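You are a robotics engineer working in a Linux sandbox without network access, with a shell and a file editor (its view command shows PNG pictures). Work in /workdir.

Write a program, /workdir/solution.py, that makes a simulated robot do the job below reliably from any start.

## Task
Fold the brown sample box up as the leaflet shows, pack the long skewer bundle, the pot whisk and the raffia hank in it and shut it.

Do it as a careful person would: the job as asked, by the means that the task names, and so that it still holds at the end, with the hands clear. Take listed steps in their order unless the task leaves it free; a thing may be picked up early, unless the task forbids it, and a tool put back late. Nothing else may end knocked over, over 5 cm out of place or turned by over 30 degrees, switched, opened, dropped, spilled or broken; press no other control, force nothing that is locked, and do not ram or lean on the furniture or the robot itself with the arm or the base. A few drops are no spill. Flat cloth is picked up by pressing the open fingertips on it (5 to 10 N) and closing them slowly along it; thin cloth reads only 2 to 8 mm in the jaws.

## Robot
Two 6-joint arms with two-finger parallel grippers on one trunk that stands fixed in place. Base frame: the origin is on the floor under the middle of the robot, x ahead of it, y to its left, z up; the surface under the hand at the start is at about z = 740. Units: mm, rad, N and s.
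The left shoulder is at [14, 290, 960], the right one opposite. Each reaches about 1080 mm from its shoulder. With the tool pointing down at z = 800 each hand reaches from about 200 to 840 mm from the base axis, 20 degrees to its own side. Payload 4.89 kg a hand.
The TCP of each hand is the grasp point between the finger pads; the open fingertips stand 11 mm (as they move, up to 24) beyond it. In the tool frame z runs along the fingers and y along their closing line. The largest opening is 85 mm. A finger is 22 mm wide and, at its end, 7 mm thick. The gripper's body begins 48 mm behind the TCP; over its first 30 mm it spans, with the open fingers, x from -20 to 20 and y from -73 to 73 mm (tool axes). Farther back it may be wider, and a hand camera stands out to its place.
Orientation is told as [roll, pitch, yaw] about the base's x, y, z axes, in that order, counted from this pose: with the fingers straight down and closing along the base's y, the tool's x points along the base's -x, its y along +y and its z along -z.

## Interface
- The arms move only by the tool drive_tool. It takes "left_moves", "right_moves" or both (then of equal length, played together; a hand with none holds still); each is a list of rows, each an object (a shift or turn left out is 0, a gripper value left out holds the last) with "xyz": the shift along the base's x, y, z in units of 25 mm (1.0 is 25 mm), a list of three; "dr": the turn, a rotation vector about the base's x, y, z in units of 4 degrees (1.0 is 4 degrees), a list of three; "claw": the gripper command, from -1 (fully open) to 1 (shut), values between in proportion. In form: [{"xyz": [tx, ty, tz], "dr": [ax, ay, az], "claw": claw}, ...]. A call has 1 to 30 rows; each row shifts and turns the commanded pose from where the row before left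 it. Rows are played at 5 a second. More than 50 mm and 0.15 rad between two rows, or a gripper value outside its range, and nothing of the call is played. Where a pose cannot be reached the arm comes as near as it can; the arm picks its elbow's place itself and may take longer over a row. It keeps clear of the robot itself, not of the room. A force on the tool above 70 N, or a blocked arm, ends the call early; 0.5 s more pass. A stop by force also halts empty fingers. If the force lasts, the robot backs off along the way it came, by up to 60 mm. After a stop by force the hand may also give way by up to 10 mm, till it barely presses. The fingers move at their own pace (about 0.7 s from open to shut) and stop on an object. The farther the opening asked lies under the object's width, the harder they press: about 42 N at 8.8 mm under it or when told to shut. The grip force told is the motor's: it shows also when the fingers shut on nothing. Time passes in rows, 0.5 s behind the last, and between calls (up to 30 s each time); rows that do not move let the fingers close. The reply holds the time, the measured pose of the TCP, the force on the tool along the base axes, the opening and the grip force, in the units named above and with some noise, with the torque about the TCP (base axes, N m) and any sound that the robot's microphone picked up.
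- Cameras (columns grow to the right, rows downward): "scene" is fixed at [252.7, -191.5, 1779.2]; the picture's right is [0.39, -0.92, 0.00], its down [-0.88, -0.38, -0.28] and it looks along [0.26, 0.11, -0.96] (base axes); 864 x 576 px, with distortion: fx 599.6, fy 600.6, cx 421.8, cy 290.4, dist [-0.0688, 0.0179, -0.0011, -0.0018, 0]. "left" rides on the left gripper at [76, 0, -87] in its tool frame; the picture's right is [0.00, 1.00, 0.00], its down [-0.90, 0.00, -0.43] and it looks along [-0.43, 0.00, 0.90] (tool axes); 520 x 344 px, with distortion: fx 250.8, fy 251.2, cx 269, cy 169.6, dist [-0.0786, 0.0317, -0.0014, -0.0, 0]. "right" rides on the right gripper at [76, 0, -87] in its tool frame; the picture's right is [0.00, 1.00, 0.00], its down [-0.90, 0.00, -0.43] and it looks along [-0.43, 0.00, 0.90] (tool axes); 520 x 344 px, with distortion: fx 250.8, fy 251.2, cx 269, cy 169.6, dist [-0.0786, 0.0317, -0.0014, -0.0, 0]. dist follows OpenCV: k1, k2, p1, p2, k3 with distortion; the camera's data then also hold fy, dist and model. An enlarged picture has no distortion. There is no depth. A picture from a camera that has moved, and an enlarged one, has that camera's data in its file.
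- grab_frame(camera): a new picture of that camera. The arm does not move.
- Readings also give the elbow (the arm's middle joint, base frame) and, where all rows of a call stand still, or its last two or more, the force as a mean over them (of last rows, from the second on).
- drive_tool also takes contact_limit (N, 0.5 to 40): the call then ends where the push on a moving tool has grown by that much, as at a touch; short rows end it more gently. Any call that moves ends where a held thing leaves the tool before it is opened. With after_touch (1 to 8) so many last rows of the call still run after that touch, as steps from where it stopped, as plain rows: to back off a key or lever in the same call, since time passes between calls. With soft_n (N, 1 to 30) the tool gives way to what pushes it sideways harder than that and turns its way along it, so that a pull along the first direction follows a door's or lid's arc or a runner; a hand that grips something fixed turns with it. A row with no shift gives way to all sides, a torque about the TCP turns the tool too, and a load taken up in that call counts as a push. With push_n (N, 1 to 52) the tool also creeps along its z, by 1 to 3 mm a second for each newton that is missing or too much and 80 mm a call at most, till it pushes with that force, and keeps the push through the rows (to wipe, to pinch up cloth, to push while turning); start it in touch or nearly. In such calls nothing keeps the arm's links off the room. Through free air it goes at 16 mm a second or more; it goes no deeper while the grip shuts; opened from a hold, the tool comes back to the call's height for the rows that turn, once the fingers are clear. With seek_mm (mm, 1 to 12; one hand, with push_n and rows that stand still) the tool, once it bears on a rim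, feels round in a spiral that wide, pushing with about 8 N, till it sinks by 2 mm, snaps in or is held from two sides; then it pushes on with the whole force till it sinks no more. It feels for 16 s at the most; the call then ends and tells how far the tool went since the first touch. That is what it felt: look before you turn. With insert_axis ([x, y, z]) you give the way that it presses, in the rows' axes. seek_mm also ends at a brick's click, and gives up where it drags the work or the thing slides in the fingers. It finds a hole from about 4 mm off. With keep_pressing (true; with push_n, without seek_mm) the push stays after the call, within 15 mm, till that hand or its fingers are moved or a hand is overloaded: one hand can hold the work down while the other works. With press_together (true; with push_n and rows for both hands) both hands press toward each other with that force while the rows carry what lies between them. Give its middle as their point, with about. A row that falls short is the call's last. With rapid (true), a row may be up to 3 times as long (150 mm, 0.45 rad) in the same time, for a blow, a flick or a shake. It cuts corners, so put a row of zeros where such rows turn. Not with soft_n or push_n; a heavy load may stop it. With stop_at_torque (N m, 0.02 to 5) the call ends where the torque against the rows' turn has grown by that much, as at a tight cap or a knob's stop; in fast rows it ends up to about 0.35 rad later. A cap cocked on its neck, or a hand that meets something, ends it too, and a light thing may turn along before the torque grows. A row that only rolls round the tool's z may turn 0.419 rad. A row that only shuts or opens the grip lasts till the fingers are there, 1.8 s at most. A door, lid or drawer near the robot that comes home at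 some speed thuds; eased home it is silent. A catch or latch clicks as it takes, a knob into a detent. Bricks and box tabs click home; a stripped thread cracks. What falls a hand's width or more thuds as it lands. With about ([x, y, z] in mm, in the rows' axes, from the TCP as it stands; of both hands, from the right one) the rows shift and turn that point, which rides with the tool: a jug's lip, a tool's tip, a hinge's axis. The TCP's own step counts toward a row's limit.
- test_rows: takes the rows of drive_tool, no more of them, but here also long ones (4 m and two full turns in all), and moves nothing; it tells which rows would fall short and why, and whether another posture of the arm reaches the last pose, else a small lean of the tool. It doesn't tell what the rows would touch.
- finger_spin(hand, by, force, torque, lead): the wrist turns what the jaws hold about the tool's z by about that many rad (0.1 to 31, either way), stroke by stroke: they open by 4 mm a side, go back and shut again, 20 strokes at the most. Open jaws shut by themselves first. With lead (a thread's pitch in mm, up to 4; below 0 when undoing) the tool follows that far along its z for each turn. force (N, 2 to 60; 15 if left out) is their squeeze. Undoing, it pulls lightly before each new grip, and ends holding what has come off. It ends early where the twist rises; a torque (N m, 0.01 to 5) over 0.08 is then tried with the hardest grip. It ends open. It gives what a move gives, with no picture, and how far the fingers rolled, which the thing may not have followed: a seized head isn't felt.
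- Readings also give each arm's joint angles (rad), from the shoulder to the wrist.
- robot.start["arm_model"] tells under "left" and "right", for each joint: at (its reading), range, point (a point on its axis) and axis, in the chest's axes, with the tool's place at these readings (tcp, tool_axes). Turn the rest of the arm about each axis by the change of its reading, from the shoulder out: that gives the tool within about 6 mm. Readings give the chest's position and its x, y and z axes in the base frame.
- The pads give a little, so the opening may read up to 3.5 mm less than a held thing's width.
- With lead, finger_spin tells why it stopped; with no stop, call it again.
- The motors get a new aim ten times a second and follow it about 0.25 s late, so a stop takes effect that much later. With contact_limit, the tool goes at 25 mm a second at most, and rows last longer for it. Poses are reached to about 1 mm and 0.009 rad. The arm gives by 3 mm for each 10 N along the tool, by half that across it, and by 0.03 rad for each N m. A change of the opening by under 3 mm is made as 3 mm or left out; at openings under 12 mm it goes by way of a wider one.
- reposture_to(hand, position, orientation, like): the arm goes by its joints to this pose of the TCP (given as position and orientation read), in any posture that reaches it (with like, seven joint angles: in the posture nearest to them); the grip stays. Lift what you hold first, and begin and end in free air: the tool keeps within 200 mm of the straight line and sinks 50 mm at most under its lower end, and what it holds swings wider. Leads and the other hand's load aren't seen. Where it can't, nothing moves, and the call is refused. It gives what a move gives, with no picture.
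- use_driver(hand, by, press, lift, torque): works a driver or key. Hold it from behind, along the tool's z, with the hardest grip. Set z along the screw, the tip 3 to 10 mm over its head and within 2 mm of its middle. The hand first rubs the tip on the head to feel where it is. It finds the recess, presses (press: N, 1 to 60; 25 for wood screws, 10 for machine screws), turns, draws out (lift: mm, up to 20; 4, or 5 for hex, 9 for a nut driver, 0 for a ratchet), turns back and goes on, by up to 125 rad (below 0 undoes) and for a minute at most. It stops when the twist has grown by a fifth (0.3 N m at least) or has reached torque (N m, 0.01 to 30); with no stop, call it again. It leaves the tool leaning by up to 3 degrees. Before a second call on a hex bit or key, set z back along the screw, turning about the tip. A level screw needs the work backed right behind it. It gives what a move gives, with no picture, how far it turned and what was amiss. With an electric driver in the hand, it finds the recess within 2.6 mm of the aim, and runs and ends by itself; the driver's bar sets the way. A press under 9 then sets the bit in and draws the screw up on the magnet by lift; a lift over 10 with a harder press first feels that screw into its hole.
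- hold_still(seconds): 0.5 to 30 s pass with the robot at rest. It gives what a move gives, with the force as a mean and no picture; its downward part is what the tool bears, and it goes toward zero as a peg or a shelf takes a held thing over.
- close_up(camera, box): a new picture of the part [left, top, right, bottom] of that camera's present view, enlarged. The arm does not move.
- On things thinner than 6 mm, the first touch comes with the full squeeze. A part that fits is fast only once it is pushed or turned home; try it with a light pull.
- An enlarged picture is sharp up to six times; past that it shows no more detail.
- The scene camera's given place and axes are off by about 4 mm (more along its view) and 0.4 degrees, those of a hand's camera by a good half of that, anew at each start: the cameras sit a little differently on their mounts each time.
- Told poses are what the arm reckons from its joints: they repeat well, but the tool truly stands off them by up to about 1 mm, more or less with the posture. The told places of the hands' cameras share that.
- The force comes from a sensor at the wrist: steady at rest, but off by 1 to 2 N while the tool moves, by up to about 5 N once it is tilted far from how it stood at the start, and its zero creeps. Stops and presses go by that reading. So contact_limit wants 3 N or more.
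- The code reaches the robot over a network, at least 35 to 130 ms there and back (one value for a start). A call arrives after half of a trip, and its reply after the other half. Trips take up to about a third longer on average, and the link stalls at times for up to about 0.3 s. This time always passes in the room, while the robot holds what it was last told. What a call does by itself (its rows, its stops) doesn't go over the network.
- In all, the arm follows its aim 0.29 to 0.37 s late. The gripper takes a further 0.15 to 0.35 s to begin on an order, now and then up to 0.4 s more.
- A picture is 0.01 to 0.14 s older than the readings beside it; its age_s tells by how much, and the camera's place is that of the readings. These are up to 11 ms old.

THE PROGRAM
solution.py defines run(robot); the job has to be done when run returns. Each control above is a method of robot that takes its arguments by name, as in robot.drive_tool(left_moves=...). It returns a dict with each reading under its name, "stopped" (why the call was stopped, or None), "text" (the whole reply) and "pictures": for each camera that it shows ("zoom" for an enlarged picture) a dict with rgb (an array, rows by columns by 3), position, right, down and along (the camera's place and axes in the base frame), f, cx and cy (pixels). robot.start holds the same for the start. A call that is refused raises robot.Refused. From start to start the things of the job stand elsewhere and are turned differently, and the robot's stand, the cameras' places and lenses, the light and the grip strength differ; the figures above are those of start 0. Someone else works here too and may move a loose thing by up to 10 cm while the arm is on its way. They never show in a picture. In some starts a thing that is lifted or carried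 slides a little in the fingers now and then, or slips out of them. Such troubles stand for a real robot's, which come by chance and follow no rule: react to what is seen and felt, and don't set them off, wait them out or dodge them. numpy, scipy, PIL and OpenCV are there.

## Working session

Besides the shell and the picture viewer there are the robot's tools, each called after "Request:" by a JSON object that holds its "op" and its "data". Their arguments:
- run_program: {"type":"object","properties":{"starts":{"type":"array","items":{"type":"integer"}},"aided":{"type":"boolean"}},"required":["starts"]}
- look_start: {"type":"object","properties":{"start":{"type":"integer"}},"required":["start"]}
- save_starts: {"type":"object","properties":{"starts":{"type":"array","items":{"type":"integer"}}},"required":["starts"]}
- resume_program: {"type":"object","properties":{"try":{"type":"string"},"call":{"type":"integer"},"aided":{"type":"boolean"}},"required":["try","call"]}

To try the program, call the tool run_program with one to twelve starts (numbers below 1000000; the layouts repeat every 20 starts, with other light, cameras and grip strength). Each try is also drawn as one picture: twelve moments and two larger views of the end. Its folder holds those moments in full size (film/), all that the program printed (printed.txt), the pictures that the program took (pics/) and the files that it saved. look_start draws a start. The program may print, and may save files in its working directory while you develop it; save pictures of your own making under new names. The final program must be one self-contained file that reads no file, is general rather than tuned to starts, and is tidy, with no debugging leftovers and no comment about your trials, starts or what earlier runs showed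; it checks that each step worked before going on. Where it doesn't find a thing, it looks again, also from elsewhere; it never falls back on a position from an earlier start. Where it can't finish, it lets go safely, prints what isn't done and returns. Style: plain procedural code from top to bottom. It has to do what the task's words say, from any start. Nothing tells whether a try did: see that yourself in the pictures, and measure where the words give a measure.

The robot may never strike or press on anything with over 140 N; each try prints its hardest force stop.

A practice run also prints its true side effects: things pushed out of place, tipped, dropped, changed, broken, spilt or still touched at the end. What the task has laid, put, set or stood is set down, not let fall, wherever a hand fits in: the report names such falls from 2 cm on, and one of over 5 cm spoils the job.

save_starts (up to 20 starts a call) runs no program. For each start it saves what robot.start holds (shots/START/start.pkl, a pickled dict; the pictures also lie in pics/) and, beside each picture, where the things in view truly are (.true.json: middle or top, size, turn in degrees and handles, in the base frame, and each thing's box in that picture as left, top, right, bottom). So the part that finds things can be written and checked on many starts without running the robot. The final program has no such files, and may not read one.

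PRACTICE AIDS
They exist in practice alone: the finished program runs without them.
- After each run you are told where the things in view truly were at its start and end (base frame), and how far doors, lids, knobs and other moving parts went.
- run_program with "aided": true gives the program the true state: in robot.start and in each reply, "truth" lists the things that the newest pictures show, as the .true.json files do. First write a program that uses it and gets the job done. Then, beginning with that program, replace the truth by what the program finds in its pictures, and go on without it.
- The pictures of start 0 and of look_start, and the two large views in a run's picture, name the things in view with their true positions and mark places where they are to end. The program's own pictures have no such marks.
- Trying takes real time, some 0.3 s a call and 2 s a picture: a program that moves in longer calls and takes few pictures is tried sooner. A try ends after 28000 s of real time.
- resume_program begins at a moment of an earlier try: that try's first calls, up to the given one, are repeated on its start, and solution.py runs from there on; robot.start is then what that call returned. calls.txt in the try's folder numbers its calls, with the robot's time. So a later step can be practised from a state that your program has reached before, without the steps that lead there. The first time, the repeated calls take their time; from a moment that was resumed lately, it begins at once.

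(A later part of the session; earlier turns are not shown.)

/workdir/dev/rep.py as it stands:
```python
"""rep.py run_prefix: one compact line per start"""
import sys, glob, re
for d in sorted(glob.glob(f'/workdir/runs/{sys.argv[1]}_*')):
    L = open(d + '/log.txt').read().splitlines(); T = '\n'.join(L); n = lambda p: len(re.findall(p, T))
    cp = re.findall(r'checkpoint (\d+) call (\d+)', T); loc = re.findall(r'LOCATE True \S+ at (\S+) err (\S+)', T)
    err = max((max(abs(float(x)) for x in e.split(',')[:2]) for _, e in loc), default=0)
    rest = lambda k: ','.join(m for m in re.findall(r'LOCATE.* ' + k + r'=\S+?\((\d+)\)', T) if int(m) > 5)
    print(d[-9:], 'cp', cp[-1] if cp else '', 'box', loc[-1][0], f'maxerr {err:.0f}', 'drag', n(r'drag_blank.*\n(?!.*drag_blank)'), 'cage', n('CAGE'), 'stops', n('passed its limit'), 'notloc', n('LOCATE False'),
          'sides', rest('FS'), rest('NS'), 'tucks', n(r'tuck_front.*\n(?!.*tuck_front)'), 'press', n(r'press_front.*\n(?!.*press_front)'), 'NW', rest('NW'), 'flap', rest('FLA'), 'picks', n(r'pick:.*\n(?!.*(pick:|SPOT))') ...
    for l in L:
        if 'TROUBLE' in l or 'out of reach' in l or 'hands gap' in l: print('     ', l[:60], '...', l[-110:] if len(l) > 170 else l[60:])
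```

Request:
{"op": "run_program", "data": {"starts": [132,125,124,138,126,127,128,130], "aided": true}}

```text
start 132: the program ran to its end; ended at 821 s after 336 calls; force stops 0; side effects: none; picture: runs/051_start132/film.png
truly, at the start (base frame, mm): brown sample box middle [528.0, 156.0, 741.0], turned 31.0 degrees; long skewer bundle middle [411.0, -103.0, 755.0], turned -104.0 degrees; brown sample box inside top [527.0, 158.0, 743.0], turned 31.0 degrees; pot whisk middle [469.0, -119.0, 753.0], turned -104.0 degrees; raffia hank middle [527.0, -133.0, 753.0], turned -104.0 degrees; brown sample box right back ear middle [594.0, 299.0, 741.0], turned to 0.0 degrees (shut 90.0, open 0.0); napkin middle [845.0, -300.0, 767.0], its own corners [[844.0, -337.0, 740.0], [894.0, -298.0, 741.0], [812.0, -174.0, 749.0], [744.0, -282.0, 740.0]], 22% lying open; brown sample box right side middle [640.0, 224.0, 741.0], turned to 0.0 degrees (shut 90.0, open 0.0); brown sample box right lid wing middle [541.0, 368.0, 741.0], turned to 0.0 degrees (shut 90.0, open 0.0); brown sample box back wall middle [482.0, 232.0, 741.0], turned to -0.0 degrees (shut 90.0, open 0.0); brown sample box lid middle [439.0, 303.0, 741.0], turned to -0.0 degrees (shut 90.0, open 0.0); brown sample box right front ear middle [686.0, 148.0, 741.0], turned to 0.0 degrees (shut 90.0, open 0.0); brown sample box front wall middle [574.0, 81.0, 741.0], turned to -0.0 degrees (shut 90.0, open 0.0); brown sample box lid flap middle [398.0, 370.0, 741.0], turned to 0.0 degrees (shut 90.0, open 0.0); brown sample box wall top middle [585.0, 62.0, 741.0], turned to -0.0 degrees (shut 90.0, open 0.0); goods tray middle [469.0, -118.0, 746.0], turned -104.0 degrees
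truly, at the end (base frame, mm): brown sample box middle [501.0, 175.0, 741.0], turned 0.0 degrees; brown sample box inside top [501.0, 177.0, 743.0], turned 0.0 degrees; brown sample box wall top middle [502.0, 109.0, 779.0], turned to 93.7 degrees (shut 90.0, open 0.0); goods tray middle [469.0, -118.0, 746.0], turned -104.0 degrees; brown sample box lid flap middle [502.0, 117.0, 769.0], turned to 87.0 degrees (shut 90.0, open 0.0); brown sample box front wall middle [502.0, 106.0, 761.0], turned to 89.2 degrees (shut 90.0, open 0.0); brown sample box inner wall middle [502.0, 113.0, 761.0], turned to 85.3 degrees (shut 90.0, open 0.0); brown sample box back wall middle [500.0, 245.0, 761.0], turned to 86.5 degrees (shut 90.0, open 0.0); brown sample box lid middle [501.0, 182.0, 782.0], turned to 91.7 degrees (shut 90.0, open 0.0); brown sample box left lid wing middle [394.0, 179.0, 768.0], turned to 90.0 degrees (shut 90.0, open 0.0); brown sample box left side middle [390.0, 174.0, 761.0], turned to 90.0 degrees (shut 90.0, open 0.0); brown sample box right side middle [613.0, 176.0, 761.0], turned to 89.6 degrees (shut 90.0, open 0.0); leaflet middle [838.0, 45.0, 873.0], turned -92.0 degrees
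truly, parts that move: brown sample box right back ear turns from 90 (shut) to 0 (open) degrees: 0 at the start, -78.4 to 172 on the way, 89.2 at the end; brown sample box right side turns from 90 (shut) to 0 (open) degrees: 0 at the start, 0 to 160.5 on the way, 89.6 at the end; brown sample box right lid wing turns from 90 (shut) to 0 (open) degrees: 0 at the start, 0 to 154.4 on the way, 88.4 at the end; brown sample box back wall turns from 90 (shut) to 0 (open) degrees: -0 at the start, -0.1 to 92 on the way, 86.5 at the end; brown sample box lid turns from 90 (shut) to 0 (open) degrees: -0 at the start, -0.1 to 92.4 on the way, 91.7 at the end; brown sample box right front ear turns from 90 (shut) to 0 (open) degrees: 0 at the start, -78.4 to 172 on the way, 89.5 at the end; brown sample box front wall turns from 90 (shut) to 0 (open) degrees: -0 at the start, -0 to 90.9 on the way, 89.2 at the end; brown sample box lid flap turns from 90 (shut) to 0 (open) degrees: 0 at the start, 0 to 131.1 on the way, 87 at the end
The box is folded, packed and shut.

start 125: the program ran to its end; ended at 794 s after 327 calls; force stops 0; side effects: none; picture: runs/051_start125/film.png
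truly, at the start (base frame, mm): brown sample box middle [384.0, 174.0, 741.0], turned 4.0 degrees; long skewer bundle middle [452.0, -331.0, 755.0], turned -16.0 degrees; brown sample box inside top [384.0, 175.0, 743.0], turned 4.0 degrees; pot whisk middle [470.0, -274.0, 753.0], turned -16.0 degrees; raffia hank middle [486.0, -216.0, 753.0], turned -16.0 degrees; goods tray middle [469.0, -273.0, 746.0], turned -16.0 degrees; brown sample box right side middle [514.0, 182.0, 741.0], turned to 0.0 degrees (shut 90.0, open 0.0); brown sample box right front ear middle [519.0, 93.0, 741.0], turned to 0.0 degrees (shut 90.0, open 0.0); napkin middle [745.0, -300.0, 767.0], its own corners [[744.0, -337.0, 740.0], [794.0, -298.0, 741.0], [712.0, -174.0, 749.0], [644.0, -282.0, 740.0]], 22% lying open; brown sample box right back ear middle [508.0, 269.0, 741.0], turned to 0.0 degrees (shut 90.0, open 0.0); leaflet middle [767.0, 43.0, 873.0], turned -91.0 degrees; brown sample box front wall middle [389.0, 85.0, 741.0], turned to -0.0 degrees (shut 90.0, open 0.0); brown sample box wall top middle [391.0, 63.0, 741.0], turned to -0.0 degrees (shut 90.0, open 0.0); brown sample box inner wall middle [392.0, 41.0, 741.0], turned to 0.0 degrees (shut 90.0, open 0.0); brown sample box back wall middle [378.0, 262.0, 741.0], turned to -0.0 degrees (shut 90.0, open 0.0); brown sample box right lid wing middle [494.0, 355.0, 741.0], turned to 0.0 degrees (shut 90.0, open 0.0)
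truly, at the end (base frame, mm): brown sample box middle [469.0, 204.0, 741.0], turned 1.0 degrees; brown sample box inside top [469.0, 205.0, 743.0], turned 1.0 degrees; brown sample box wall top middle [470.0, 138.0, 780.0], turned to 90.6 degrees (shut 90.0, open 0.0); brown sample box lid flap middle [470.0, 146.0, 768.0], turned to 86.9 degrees (shut 90.0, open 0.0); brown sample box front wall middle [470.0, 134.0, 761.0], turned to 89.2 degrees (shut 90.0, open 0.0); brown sample box back wall middle [468.0, 274.0, 761.0], turned to 86.5 degrees (shut 90.0, open 0.0); brown sample box lid middle [469.0, 211.0, 781.0], turned to 91.9 degrees (shut 90.0, open 0.0); brown sample box left lid wing middle [362.0, 207.0, 767.0], turned to 89.0 degrees (shut 90.0, open 0.0); brown sample box left side middle [357.0, 202.0, 761.0], turned to 90.0 degrees (shut 90.0, open 0.0); brown sample box right side middle [580.0, 205.0, 761.0], turned to 90.8 degrees (shut 90.0, open 0.0); leaflet middle [767.0, 43.0, 873.0], turned -91.0 degrees; goods tray middle [469.0, -273.0, 746.0], turned -16.0 degrees; pink t-shirt middle [767.0, 401.0, 772.0], its own corners (two of the hem, then the upper outer ends) [[846.0, 405.0, 741.0], [774.0, 397.0, 741.0], [718.0, 499.0, 741.0], [822.0, 324.0, 741.0]], the middle of its top edge [683.0, 423.0, 745.0], 21% lying open
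truly, parts that move: brown sample box right side turns from 90 (shut) to 0 (open) degrees: 0 at the start, 0 to 160.6 on the way, 90.8 at the end; brown sample box right front ear turns from 90 (shut) to 0 (open) degrees: 0 at the start, -78.7 to 172 on the way, 89.5 at the end; brown sample box right back ear turns from 90 (shut) to 0 (open) degrees: 0 at the start, -78.7 to 172 on the way, 89.3 at the end; brown sample box front wall turns from 90 (shut) to 0 (open) degrees: -0 at the start, -0 to 90.8 on the way, 89.2 at the end; brown sample box wall top turns from 90 (shut) to 0 (open) degrees: -0 at the start, -0 to 98.6 on the way, 90.6 at the end; brown sample box inner wall turns from 90 (shut) to 0 (open) degrees: 0 at the start, 0 to 109.7 on the way, 88.3 at the end; brown sample box back wall turns from 90 (shut) to 0 (open) degrees: -0 at the start, -0.1 to 91.8 on the way, 86.5 at the end; brown sample box right lid wing turns from 90 (shut) to 0 (open) degrees: 0 at the start, 0 to 156.1 on the way, 89.3 at the end
The box is folded, packed and shut.

start 124: the program ran to its end; ended at 818 s after 326 calls; force stops 0; side effects: none; picture: runs/051_start124/film.png
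truly, at the start (base frame, mm): brown sample box middle [397.0, 58.0, 741.0], turned 159.0 degrees; long skewer bundle middle [495.0, -413.0, 755.0], turned 41.0 degrees; brown sample box inside top [397.0, 57.0, 743.0], turned 159.0 degrees; pot whisk middle [456.0, -367.0, 753.0], turned 41.0 degrees; raffia hank middle [416.0, -322.0, 753.0], turned 41.0 degrees; goods tray middle [455.0, -368.0, 746.0], turned 41.0 degrees; napkin middle [745.0, -400.0, 767.0], its own corners [[744.0, -437.0, 740.0], [794.0, -398.0, 741.0], [712.0, -273.0, 749.0], [644.0, -382.0, 740.0]], 22% lying open; brown sample box left side middle [520.0, 12.0, 741.0], turned to 0.0 degrees (shut 90.0, open 0.0); leaflet middle [795.0, -19.0, 873.0], turned -91.0 degrees; brown sample box left front ear middle [551.0, 96.0, 741.0], turned to 0.0 degrees (shut 90.0, open 0.0); brown sample box left back ear middle [489.0, -69.0, 741.0], turned to 0.0 degrees (shut 90.0, open 0.0); brown sample box left lid wing middle [450.0, -147.0, 741.0], turned to 0.0 degrees (shut 90.0, open 0.0); brown sample box front wall middle [428.0, 141.0, 741.0], turned to -0.0 degrees (shut 90.0, open 0.0); brown sample box back wall middle [366.0, -24.0, 741.0], turned to -0.0 degrees (shut 90.0, open 0.0); brown sample box wall top middle [436.0, 162.0, 741.0], turned to -0.0 degrees (shut 90.0, open 0.0); brown sample box inner wall middle [444.0, 182.0, 741.0], turned to 0.0 degrees (shut 90.0, open 0.0)
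truly, at the end (base frame, mm): brown sample box middle [468.0, 113.0, 741.0], turned 1.0 degrees; brown sample box inside top [468.0, 114.0, 743.0], turned 1.0 degrees; brown sample box wall top middle [469.0, 47.0, 779.0], turned to 93.7 degrees (shut 90.0, open 0.0); brown sample box lid flap middle [469.0, 55.0, 770.0], turned to 87.3 degrees (shut 90.0, open 0.0); brown sample box front wall middle [469.0, 43.0, 761.0], turned to 89.2 degrees (shut 90.0, open 0.0); brown sample box back wall middle [467.0, 183.0, 761.0], turned to 86.4 degrees (shut 90.0, open 0.0); brown sample box lid middle [468.0, 120.0, 782.0], turned to 91.1 degrees (shut 90.0, open 0.0); brown sample box left lid wing middle [360.0, 116.0, 768.0], turned to 87.1 degrees (shut 90.0, open 0.0); brown sample box left side middle [356.0, 111.0, 761.0], turned to 89.8 degrees (shut 90.0, open 0.0); brown sample box right side middle [579.0, 114.0, 761.0], turned to 90.6 degrees (shut 90.0, open 0.0); goods tray middle [455.0, -368.0, 746.0], turned 41.0 degrees; leaflet middle [795.0, -19.0, 873.0], turned -91.0 degrees; pink t-shirt middle [767.0, 301.0, 772.0], its own corners (two of the hem, then the upper outer ends) [[846.0, 306.0, 741.0], [774.0, 297.0, 741.0], [718.0, 399.0, 741.0], [822.0, 224.0, 741.0]], the middle of its top edge [683.0, 323.0, 745.0], 21% lying open; top frame middle [350.0, 670.0, 745.0], turned -90.0 degrees
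truly, parts that move: brown sample box left side turns from 90 (shut) to 0 (open) degrees: 0 at the start, 0 to 161.3 on the way, 89.8 at the end; brown sample box left front ear turns from 90 (shut) to 0 (open) degrees: 0 at the start, -78.9 to 172 on the way, 89.5 at the end; brown sample box left back ear turns from 90 (shut) to 0 (open) degrees: 0 at the start, -78.9 to 172 on the way, 89.2 at the end; brown sample box left lid wing turns from 90 (shut) to 0 (open) degrees: 0 at the start, 0 to 151.8 on the way, 87.1 at the end; brown sample box front wall turns from 90 (shut) to 0 (open) degrees: -0 at the start, -0 to 90.8 on the way, 89.2 at the end; brown sample box back wall turns from 90 (shut) to 0 (open) degrees: -0 at the start, -0.1 to 91.8 on the way, 86.4 at the end; brown sample box wall top turns from 90 (shut) to 0 (open) degrees: -0 at the start, -0 to 98.5 on the way, 93.7 at the end; brown sample box inner wall turns from 90 (shut) to 0 (open) degrees: 0 at the start, 0 to 109.8 on the way, 85.2 at the end
The box is folded, packed and shut.

start 138: the program ran to its end; ended at 777 s after 312 calls; force stops 0; side effects: none; picture: runs/051_start138/film.png
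truly, at the start (base frame, mm): brown sample box middle [403.0, 112.0, 741.0], turned -18.0 degrees; long skewer bundle middle [410.0, -217.0, 755.0], turned -126.0 degrees; brown sample box inside top [404.0, 113.0, 743.0], turned -18.0 degrees; pot whisk middle [458.0, -253.0, 753.0], turned -126.0 degrees; raffia hank middle [507.0, -287.0, 753.0], turned -126.0 degrees; leaflet middle [771.0, 16.0, 873.0], turned -94.0 degrees; napkin middle [745.0, -350.0, 767.0], its own corners [[744.0, -387.0, 740.0], [794.0, -348.0, 741.0], [712.0, -223.0, 749.0], [644.0, -332.0, 740.0]], 22% lying open; brown sample box right back ear middle [554.0, 154.0, 741.0], turned to 0.0 degrees (shut 90.0, open 0.0); brown sample box right lid wing middle [572.0, 239.0, 741.0], turned to 0.0 degrees (shut 90.0, open 0.0); goods tray middle [458.0, -252.0, 746.0], turned -126.0 degrees; pink t-shirt middle [767.0, 351.0, 772.0], its own corners (two of the hem, then the upper outer ends) [[846.0, 356.0, 741.0], [774.0, 347.0, 741.0], [718.0, 449.0, 741.0], [822.0, 274.0, 741.0]], the middle of its top edge [683.0, 373.0, 745.0], 21% lying open; brown sample box right side middle [527.0, 71.0, 741.0], turned to 0.0 degrees (shut 90.0, open 0.0); brown sample box lid middle [457.0, 274.0, 741.0], turned to 0.0 degrees (shut 90.0, open 0.0); brown sample box back wall middle [431.0, 196.0, 741.0], turned to -0.0 degrees (shut 90.0, open 0.0); brown sample box right front ear middle [499.0, -14.0, 741.0], turned to 0.0 degrees (shut 90.0, open 0.0); brown sample box lid flap middle [481.0, 349.0, 741.0], turned to 0.0 degrees (shut 90.0, open 0.0)
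truly, at the end (base frame, mm): brown sample box middle [471.0, 173.0, 741.0], turned -2.0 degrees; brown sample box inside top [471.0, 174.0, 743.0], turned -2.0 degrees; brown sample box wall top middle [468.0, 107.0, 779.0], turned to 91.9 degrees (shut 90.0, open 0.0); brown sample box lid flap middle [469.0, 115.0, 769.0], turned to 87.1 degrees (shut 90.0, open 0.0); brown sample box front wall middle [468.0, 103.0, 761.0], turned to 89.2 degrees (shut 90.0, open 0.0); brown sample box inner wall middle [469.0, 110.0, 761.0], turned to 87.1 degrees (shut 90.0, open 0.0); brown sample box back wall middle [474.0, 243.0, 761.0], turned to 86.4 degrees (shut 90.0, open 0.0); brown sample box lid middle [471.0, 180.0, 782.0], turned to 91.4 degrees (shut 90.0, open 0.0); brown sample box left lid wing middle [364.0, 181.0, 768.0], turned to 89.4 degrees (shut 90.0, open 0.0); goods tray middle [458.0, -252.0, 746.0], turned -126.0 degrees; brown sample box left side middle [360.0, 177.0, 761.0], turned to 90.2 degrees (shut 90.0, open 0.0); brown sample box right side middle [582.0, 168.0, 761.0], turned to 90.2 degrees (shut 90.0, open 0.0); leaflet middle [771.0, 16.0, 873.0], turned -94.0 degrees; pink t-shirt middle [767.0, 351.0, 772.0], its own corners (two of the hem, then the upper outer ends) [[846.0, 356.0, 741.0], [774.0, 347.0, 741.0], [718.0, 449.0, 741.0], [822.0, 274.0, 741.0]], the middle of its top edge [683.0, 373.0, 745.0], 21% lying open; top frame middle [350.0, 720.0, 745.0], turned -90.0 degrees
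truly, parts that move: brown sample box right back ear turns from 90 (shut) to 0 (open) degrees: 0 at the start, -78.4 to 172 on the way, 89.2 at the end; brown sample box right lid wing turns from 90 (shut) to 0 (open) degrees: 0 at the start, 0 to 153 on the way, 87.6 at the end; brown sample box right side turns from 90 (shut) to 0 (open) degrees: 0 at the start, 0 to 160.5 on the way, 90.2 at the end; brown sample box lid turns from 90 (shut) to 0 (open) degrees: 0 at the start, 0 to 92.6 on the way, 91.4 at the end; brown sample box back wall turns from 90 (shut) to 0 (open) degrees: -0 at the start, -0.1 to 91.9 on the way, 86.4 at the end; brown sample box right front ear turns from 90 (shut) to 0 (open) degrees: 0 at the start, -78.5 to 172 on the way, 89.5 at the end; brown sample box lid flap turns from 90 (shut) to 0 (open) degrees: 0 at the start, 0 to 133.1 on the way, 87.1 at the end; brown sample box left back ear turns from 90 (shut) to 0 (open) degrees: 0 at the start, -78.9 to 172 on the way, 89.2 at the end
The box is folded, packed and shut.

start 126: the program ran to its end; ended at 866 s after 350 calls; force stops 2, the hardest at 75 N; side effects: none; picture: runs/051_start126/film.png
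truly, at the start (base frame, mm): brown sample box middle [468.0, 125.0, 741.0], turned -96.0 degrees; long skewer bundle middle [491.0, -149.0, 755.0], turned 162.0 degrees; brown sample box inside top [470.0, 125.0, 743.0], turned -96.0 degrees; pot whisk middle [471.0, -206.0, 753.0], turned 162.0 degrees; raffia hank middle [454.0, -263.0, 753.0], turned 162.0 degrees; goods tray middle [472.0, -206.0, 746.0], turned 162.0 degrees; brown sample box back wall middle [556.0, 117.0, 741.0], turned to -0.0 degrees (shut 90.0, open 0.0); brown sample box left back ear middle [568.0, 246.0, 741.0], turned to 0.0 degrees (shut 90.0, open 0.0); brown sample box lid middle [638.0, 108.0, 741.0], turned to 0.0 degrees (shut 90.0, open 0.0); brown sample box left side middle [481.0, 255.0, 741.0], turned to 0.0 degrees (shut 90.0, open 0.0); brown sample box left lid wing middle [653.0, 229.0, 741.0], turned to 0.0 degrees (shut 90.0, open 0.0); brown sample box front wall middle [380.0, 134.0, 741.0], turned to -0.0 degrees (shut 90.0, open 0.0); brown sample box right back ear middle [542.0, -13.0, 741.0], turned to 0.0 degrees (shut 90.0, open 0.0); brown sample box right side middle [455.0, -5.0, 741.0], turned to 0.0 degrees (shut 90.0, open 0.0); brown sample box wall top middle [358.0, 136.0, 741.0], turned to -0.0 degrees (shut 90.0, open 0.0); brown sample box lid flap middle [717.0, 101.0, 741.0], turned to 0.0 degrees (shut 90.0, open 0.0)
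truly, at the end (base frame, mm): brown sample box middle [525.0, 76.0, 741.0], turned -2.0 degrees; long skewer bundle middle [518.0, 82.0, 755.0], turned 173.0 degrees; brown sample box inside top [525.0, 77.0, 743.0], turned -2.0 degrees; pot whisk middle [524.0, 106.0, 752.0], turned 176.0 degrees; raffia hank middle [523.0, 131.0, 752.0], turned 178.0 degrees; brown sample box lid flap middle [529.0, 217.0, 905.0], turned to 2.2 degrees (shut 90.0, open 0.0); brown sample box lid middle [528.0, 191.0, 831.0], turned to 21.8 degrees (shut 90.0, open 0.0); brown sample box left lid wing middle [419.0, 182.0, 838.0], turned to 80.8 degrees (shut 90.0, open 0.0); brown sample box right lid wing middle [635.0, 176.0, 838.0], turned to 89.9 degrees (shut 90.0, open 0.0); brown sample box wall top middle [523.0, 10.0, 779.0], turned to 94.9 degrees (shut 90.0, open 0.0); brown sample box inner wall middle [523.0, 14.0, 760.0], turned to 84.0 degrees (shut 90.0, open 0.0); brown sample box front wall middle [523.0, 6.0, 761.0], turned to 89.2 degrees (shut 90.0, open 0.0); brown sample box back wall middle [527.0, 157.0, 756.0], turned to 48.8 degrees (shut 90.0, open 0.0); brown sample box left back ear middle [437.0, 144.0, 760.0], turned to 89.2 degrees (shut 90.0, open 0.0); brown sample box right back ear middle [616.0, 138.0, 760.0], turned to 92.8 degrees (shut 90.0, open 0.0); brown sample box left side middle [413.0, 79.0, 761.0], turned to 89.7 degrees (shut 90.0, open 0.0)
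truly, parts that move: brown sample box back wall turns from 90 (shut) to 0 (open) degrees: -0 at the start, -0.1 to 92.8 on the way, 48.8 at the end; brown sample box left back ear turns from 90 (shut) to 0 (open) degrees: 0 at the start, -78.9 to 172 on the way, 89.2 at the end; brown sample box lid turns from 90 (shut) to 0 (open) degrees: 0 at the start, -0.1 to 45.6 on the way, 21.8 at the end; brown sample box left side turns from 90 (shut) to 0 (open) degrees: 0 at the start, 0 to 161.2 on the way, 89.7 at the end; brown sample box left lid wing turns from 90 (shut) to 0 (open) degrees: 0 at the start, 0 to 151.8 on the way, 80.8 at the end; brown sample box front wall turns from 90 (shut) to 0 (open) degrees: -0 at the start, -0 to 91.2 on the way, 89.2 at the end; brown sample box right back ear turns from 90 (shut) to 0 (open) degrees: 0 at the start, -78.9 to 172 on the way, 92.8 at the end; brown sample box right side turns from 90 (shut) to 0 (open) degrees: 0 at the start, 0 to 160.8 on the way, 90 at the end
Could not shut the lid: stopped in row 3 (left hand): the force on the tool passed its limit at 75 N (the readings are from after the stop); the commanded pose is now the measured one
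Could not shut the lid: the box cannot be held down
Could not shut the lid: stopped in row 3 (left hand): the force on the tool passed its limit at 74 N (the readings are from after the stop); the commanded pose is now the measured one

start 127: the program ran to its end; ended at 839 s after 326 calls; force stops 0; side effects: none; picture: runs/051_start127/film.png
truly, at the start (base frame, mm): brown sample box middle [512.0, 115.0, 741.0], turned -91.0 degrees; long skewer bundle middle [465.0, -303.0, 755.0], turned -84.0 degrees; brown sample box inside top [514.0, 115.0, 743.0], turned -91.0 degrees; pot whisk middle [524.0, -298.0, 753.0], turned -84.0 degrees; raffia hank middle [584.0, -289.0, 753.0], turned -84.0 degrees; brown sample box left side middle [513.0, 246.0, 741.0], turned to 0.0 degrees (shut 90.0, open 0.0); brown sample box back wall middle [600.0, 114.0, 741.0], turned to -0.0 degrees (shut 90.0, open 0.0); brown sample box left back ear middle [601.0, 244.0, 741.0], turned to 0.0 degrees (shut 90.0, open 0.0); brown sample box front wall middle [424.0, 116.0, 741.0], turned to -0.0 degrees (shut 90.0, open 0.0); brown sample box left front ear middle [424.0, 246.0, 741.0], turned to 0.0 degrees (shut 90.0, open 0.0); brown sample box wall top middle [402.0, 116.0, 741.0], turned to -0.0 degrees (shut 90.0, open 0.0); brown sample box lid middle [683.0, 113.0, 741.0], turned to 0.0 degrees (shut 90.0, open 0.0); goods tray middle [524.0, -296.0, 746.0], turned -84.0 degrees; brown sample box inner wall middle [380.0, 116.0, 741.0], turned to 0.0 degrees (shut 90.0, open 0.0); brown sample box left lid wing middle [687.0, 234.0, 741.0], turned to 0.0 degrees (shut 90.0, open 0.0); brown sample box right side middle [511.0, -16.0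, 741.0], turned to 0.0 degrees (shut 90.0, open 0.0)
truly, at the end (base frame, mm): brown sample box middle [519.0, 142.0, 741.0], turned -3.0 degrees; brown sample box inside top [519.0, 144.0, 743.0], turned -3.0 degrees; brown sample box wall top middle [515.0, 76.0, 779.0], turned to 93.4 degrees (shut 90.0, open 0.0); brown sample box lid flap middle [515.0, 85.0, 771.0], turned to 87.6 degrees (shut 90.0, open 0.0); brown sample box front wall middle [514.0, 73.0, 761.0], turned to 89.2 degrees (shut 90.0, open 0.0); brown sample box back wall middle [523.0, 212.0, 761.0], turned to 86.4 degrees (shut 90.0, open 0.0); brown sample box lid middle [519.0, 150.0, 783.0], turned to 90.7 degrees (shut 90.0, open 0.0); brown sample box left lid wing middle [411.0, 153.0, 769.0], turned to 87.2 degrees (shut 90.0, open 0.0); brown sample box left side middle [407.0, 149.0, 761.0], turned to 90.2 degrees (shut 90.0, open 0.0); brown sample box right side middle [629.0, 136.0, 761.0], turned to 91.0 degrees (shut 90.0, open 0.0); goods tray middle [524.0, -296.0, 746.0], turned -84.0 degrees; pink t-shirt middle [867.0, 351.0, 772.0], its own corners (two of the hem, then the upper outer ends) [[946.0, 355.0, 741.0], [874.0, 347.0, 741.0], [818.0, 449.0, 741.0], [922.0, 274.0, 741.0]], the middle of its top edge [783.0, 373.0, 745.0], 21% lying open; leaflet middle [884.0, 5.0, 873.0], turned -90.0 degrees
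truly, parts that move: brown sample box left side turns from 90 (shut) to 0 (open) degrees: 0 at the start, 0 to 161.1 on the way, 90.2 at the end; brown sample box back wall turns from 90 (shut) to 0 (open) degrees: -0 at the start, -0.1 to 92 on the way, 86.4 at the end; brown sample box left back ear turns from 90 (shut) to 0 (open) degrees: 0 at the start, -78.9 to 172 on the way, 89.5 at the end; brown sample box front wall turns from 90 (shut) to 0 (open) degrees: -0 at the start, -0 to 91 on the way, 89.2 at the end; brown sample box left front ear turns from 90 (shut) to 0 (open) degrees: 0 at the start, -78.9 to 172 on the way, 89.5 at the end; brown sample box wall top turns from 90 (shut) to 0 (open) degrees: -0 at the start, -0 to 98.6 on the way, 93.4 at the end; brown sample box lid turns from 90 (shut) to 0 (open) degrees: 0 at the start, 0 to 92.2 on the way, 90.7 at the end; brown sample box inner wall turns from 90 (shut) to 0 (open) degrees: 0 at the start, 0 to 110 on the way, 85.5 at the end
The box is folded, packed and shut.

start 128: the program ran to its end; ended at 748 s after 315 calls; force stops 0; side effects: none; picture: runs/051_start128/film.png
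truly, at the start (base frame, mm): brown sample box middle [482.0, 160.0, 741.0], turned 54.0 degrees; long skewer bundle middle [639.0, -193.0, 755.0], turned 96.0 degrees; brown sample box inside top [480.0, 161.0, 743.0], turned 54.0 degrees; pot whisk middle [579.0, -197.0, 753.0], turned 96.0 degrees; raffia hank middle [519.0, -205.0, 753.0], turned 96.0 degrees; napkin middle [845.0, -350.0, 767.0], its own corners [[844.0, -386.0, 740.0], [894.0, -348.0, 741.0], [812.0, -223.0, 749.0], [744.0, -332.0, 740.0]], 22% lying open; brown sample box front wall middle [553.0, 108.0, 741.0], turned to -0.0 degrees (shut 90.0, open 0.0); brown sample box wall top middle [572.0, 95.0, 741.0], turned to -0.0 degrees (shut 90.0, open 0.0); brown sample box inner wall middle [589.0, 83.0, 741.0], turned to -0.0 degrees (shut 90.0, open 0.0); goods tray middle [579.0, -199.0, 746.0], turned 96.0 degrees; brown sample box right side middle [557.0, 266.0, 741.0], turned to 0.0 degrees (shut 90.0, open 0.0); brown sample box right front ear middle [630.0, 214.0, 741.0], turned to -0.0 degrees (shut 90.0, open 0.0); brown sample box back wall middle [410.0, 211.0, 741.0], turned to -0.0 degrees (shut 90.0, open 0.0); brown sample box right back ear middle [486.0, 317.0, 741.0], turned to 0.0 degrees (shut 90.0, open 0.0); brown sample box left side middle [406.0, 53.0, 741.0], turned to 0.0 degrees (shut 90.0, open 0.0); brown sample box left front ear middle [478.0, 2.0, 741.0], turned to 0.0 degrees (shut 90.0, open 0.0)
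truly, at the end (base frame, mm): brown sample box middle [523.0, 134.0, 741.0], turned 1.0 degrees; brown sample box inside top [523.0, 136.0, 743.0], turned 1.0 degrees; brown sample box wall top middle [524.0, 68.0, 779.0], turned to 93.5 degrees (shut 90.0, open 0.0); brown sample box lid flap middle [524.0, 76.0, 768.0], turned to 86.9 degrees (shut 90.0, open 0.0); brown sample box front wall middle [524.0, 65.0, 761.0], turned to 89.2 degrees (shut 90.0, open 0.0); brown sample box inner wall middle [524.0, 72.0, 761.0], turned to 85.4 degrees (shut 90.0, open 0.0); brown sample box back wall middle [522.0, 204.0, 761.0], turned to 86.5 degrees (shut 90.0, open 0.0); goods tray middle [579.0, -199.0, 746.0], turned 96.0 degrees; brown sample box lid middle [523.0, 141.0, 781.0], turned to 91.8 degrees (shut 90.0, open 0.0); brown sample box left lid wing middle [416.0, 137.0, 767.0], turned to 89.4 degrees (shut 90.0, open 0.0); brown sample box left side middle [412.0, 133.0, 761.0], turned to 89.9 degrees (shut 90.0, open 0.0); brown sample box right side middle [635.0, 135.0, 761.0], turned to 90.7 degrees (shut 90.0, open 0.0); pink t-shirt middle [867.0, 351.0, 772.0], its own corners (two of the hem, then the upper outer ends) [[946.0, 356.0, 741.0], [874.0, 347.0, 741.0], [818.0, 449.0, 741.0], [922.0, 274.0, 741.0]], the middle of its top edge [783.0, 373.0, 745.0], 21% lying open; leaflet middle [901.0, 34.0, 873.0], turned -89.0 degrees
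truly, parts that move: brown sample box front wall turns from 90 (shut) to 0 (open) degrees: -0 at the start, -0 to 90.9 on the way, 89.2 at the end; brown sample box wall top turns from 90 (shut) to 0 (open) degrees: -0 at the start, -0 to 98.5 on the way, 93.5 at the end; brown sample box inner wall turns from 90 (shut) to 0 (open) degrees: -0 at the start, -0 to 110.7 on the way, 85.4 at the end; brown sample box right side turns from 90 (shut) to 0 (open) degrees: 0 at the start, 0 to 160.8 on the way, 90.7 at the end; brown sample box right front ear turns from 90 (shut) to 0 (open) degrees: -0 at the start, -78.9 to 172 on the way, 89.5 at the end; brown sample box back wall turns from 90 (shut) to 0 (open) degrees: -0 at the start, -0.1 to 91.8 on the way, 86.5 at the end; brown sample box right back ear turns from 90 (shut) to 0 (open) degrees: 0 at the start, -78.9 to 172 on the way, 89.3 at the end; brown sample box left side turns from 90 (shut) to 0 (open) degrees: 0 at the start, 0 to 160.9 on the way, 89.9 at the end
The box is folded, packed and shut.

start 130: the program ran to its end; ended at 850 s after 347 calls; force stops 3, the hardest at 78 N; side effects: none; picture: runs/051_start130/film.png
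truly, at the start (base frame, mm): brown sample box middle [461.0, 192.0, 741.0], turned -37.0 degrees; long skewer bundle middle [458.0, -200.0, 755.0], turned -112.0 degrees; brown sample box inside top [462.0, 193.0, 743.0], turned -37.0 degrees; pot whisk middle [513.0, -224.0, 753.0], turned -112.0 degrees; raffia hank middle [569.0, -245.0, 753.0], turned -112.0 degrees; brown sample box right back ear middle [618.0, 184.0, 741.0], turned to 0.0 degrees (shut 90.0, open 0.0); brown sample box back wall middle [514.0, 263.0, 741.0], turned to -0.0 degrees (shut 90.0, open 0.0); brown sample box right lid wing middle [662.0, 258.0, 741.0], turned to 0.0 degrees (shut 90.0, open 0.0); brown sample box lid middle [564.0, 329.0, 741.0], turned to 0.0 degrees (shut 90.0, open 0.0); brown sample box right side middle [566.0, 114.0, 741.0], turned to 0.0 degrees (shut 90.0, open 0.0); napkin middle [795.0, -300.0, 767.0], its own corners [[794.0, -337.0, 740.0], [844.0, -298.0, 741.0], [762.0, -174.0, 749.0], [694.0, -282.0, 740.0]], 22% lying open; brown sample box lid flap middle [611.0, 392.0, 741.0], turned to 0.0 degrees (shut 90.0, open 0.0); brown sample box left lid wing middle [469.0, 404.0, 741.0], turned to 0.0 degrees (shut 90.0, open 0.0); brown sample box left back ear middle [410.0, 340.0, 741.0], turned to 0.0 degrees (shut 90.0, open 0.0); brown sample box right front ear middle [512.0, 42.0, 741.0], turned to 0.0 degrees (shut 90.0, open 0.0); brown sample box front wall middle [408.0, 122.0, 741.0], turned to -0.0 degrees (shut 90.0, open 0.0)
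truly, at the end (base frame, mm): brown sample box middle [519.0, 115.0, 741.0], turned -4.0 degrees; long skewer bundle middle [511.0, 97.0, 755.0], turned 176.0 degrees; brown sample box inside top [519.0, 116.0, 743.0], turned -4.0 degrees; pot whisk middle [518.0, 122.0, 752.0], turned 178.0 degrees; raffia hank middle [517.0, 155.0, 752.0], turned -180.0 degrees; brown sample box lid flap middle [526.0, 218.0, 904.0], turned to 71.0 degrees (shut 90.0, open 0.0); brown sample box lid middle [526.0, 220.0, 834.0], turned to 28.8 degrees (shut 90.0, open 0.0); brown sample box left lid wing middle [418.0, 214.0, 839.0], turned to 89.4 degrees (shut 90.0, open 0.0); brown sample box right lid wing middle [632.0, 199.0, 839.0], turned to 89.1 degrees (shut 90.0, open 0.0); brown sample box wall top middle [514.0, 49.0, 779.0], turned to 93.6 degrees (shut 90.0, open 0.0); brown sample box inner wall middle [514.0, 53.0, 761.0], turned to 85.3 degrees (shut 90.0, open 0.0); brown sample box front wall middle [514.0, 46.0, 761.0], turned to 89.2 degrees (shut 90.0, open 0.0); brown sample box back wall middle [524.0, 196.0, 756.0], turned to 50.6 degrees (shut 90.0, open 0.0); brown sample box left back ear middle [434.0, 187.0, 760.0], turned to 90.4 degrees (shut 90.0, open 0.0); brown sample box right back ear middle [613.0, 173.0, 760.0], turned to 92.3 degrees (shut 90.0, open 0.0); brown sample box left side middle [407.0, 123.0, 761.0], turned to 89.8 degrees (shut 90.0, open 0.0)
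truly, parts that move: brown sample box right back ear turns from 90 (shut) to 0 (open) degrees: 0 at the start, -77.6 to 172 on the way, 92.3 at the end; brown sample box back wall turns from 90 (shut) to 0 (open) degrees: -0 at the start, -0.1 to 93.1 on the way, 50.6 at the end; brown sample box right lid wing turns from 90 (shut) to 0 (open) degrees: 0 at the start, 0 to 155.7 on the way, 89.1 at the end; brown sample box lid turns from 90 (shut) to 0 (open) degrees: 0 at the start, 0 to 57.6 on the way, 28.8 at the end; brown sample box right side turns from 90 (shut) to 0 (open) degrees: 0 at the start, 0 to 160.3 on the way, 89.6 at the end; brown sample box lid flap turns from 90 (shut) to 0 (open) degrees: 0 at the start, 0 to 126.4 on the way, 71 at the end; brown sample box left lid wing turns from 90 (shut) to 0 (open) degrees: 0 at the start, 0 to 155.7 on the way, 89.4 at the end; brown sample box left back ear turns from 90 (shut) to 0 (open) degrees: 0 at the start, -78.9 to 172 on the way, 90.4 at the end
Could not shut the lid: stopped in row 3 (right hand): the force on the tool passed its limit at 70 N (the readings are from after the stop); the commanded pose is now the measured one
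Could not shut the lid: stopped in row 2 (left hand): the force on the tool passed its limit at 78 N (the readings are from after the stop); the commanded pose is now the measured one
Could not shut the lid: stopped in row 3 (left hand): the force on the tool passed its limit at 75 N (the readings are from after the stop); the commanded pose is now the measured one
```

```bash
cd /workdir && python3 dev/rep.py 051 | cut -c1-230
```

```text
_start124 cp ('11', '326') box 466.8,111.2,0.6 maxerr 2 drag 1 cage 2 stops 0 notloc 0 sides 90 91 tucks 1 press 1 NW 87 flap 75 picks 3 lid 91 miss 0
_start125 cp ('11', '327') box 467.4,204.7,0.8 maxerr 2 drag 1 cage 1 stops 0 notloc 0 sides 90 91 tucks 2 press 1 NW 89 flap 73 picks 3 lid 92 miss 0
_start126 cp ('10', '314') box 519.8,132.3,-2.0 maxerr 3 drag 1 cage 3 stops 4 notloc 2 sides 90 90 tucks 1 press 1 NW 87 flap 73 picks 3 lid  miss 0
      TROUBLE stopped in row 3 (left hand): the force on the tool  ... passed its limit at 75 N (the readings are from after the stop); the commanded pose is now the measured one
      TROUBLE the box cannot be held down ... 
      TROUBLE stopped in row 3 (left hand): the force on the tool  ... passed its limit at 74 N (the readings are from after the stop); the commanded pose is now the measured one
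_start127 cp ('11', '326') box 516.0,141.3,-3.6 maxerr 3 drag 1 cage 2 stops 0 notloc 0 sides 91 88 tucks 1 press 1 NW 87 flap 75 picks 3 lid 91 miss 0
_start128 cp ('11', '315') box 523.7,134.0,0.7 maxerr 2 drag 1 cage 1 stops 0 notloc 0 sides 90 90 tucks 1 press 1 NW 89 flap 73 picks 3 lid 92 miss 0
_start130 cp ('10', '301') box 515.0,149.5,-3.1 maxerr 2 drag 2 cage 1 stops 6 notloc 2 sides 89 92 tucks 1 press 1 NW 89 flap 71 picks 3 lid  miss 0
      TROUBLE stopped in row 3 (right hand): the force on the tool ...  passed its limit at 70 N (the readings are from after the stop); the commanded pose is now the measured one
      TROUBLE stopped in row 2 (left hand): the force on the tool  ... passed its limit at 78 N (the readings are from after the stop); the commanded pose is now the measured one
      TROUBLE stopped in row 3 (left hand): the force on the tool  ... passed its limit at 75 N (the readings are from after the stop); the commanded pose is now the measured one
_start132 cp ('11', '336') box 502.8,176.2,0.6 maxerr 2 drag 2 cage 1 stops 0 notloc 0 sides 90 91 tucks 2 press 1 NW 90 flap 74 picks 3 lid 92 miss 0
_start138 cp ('11', '312') box 471.9,172.4,-2.1 maxerr 2 drag 1 cage 1 stops 0 notloc 0 sides 90 92 tucks 1 press 1 NW 90 flap 75 picks 3 lid 91 miss 0
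```

```bash
cd /workdir; wc -l src/*.py
```

```text
  241 src/a_core.py
  201 src/b_see.py
  145 src/c_stage.py
  288 src/d_fold.py
  186 src/e_pack.py
   63 src/f_run.py
 1124 total
```

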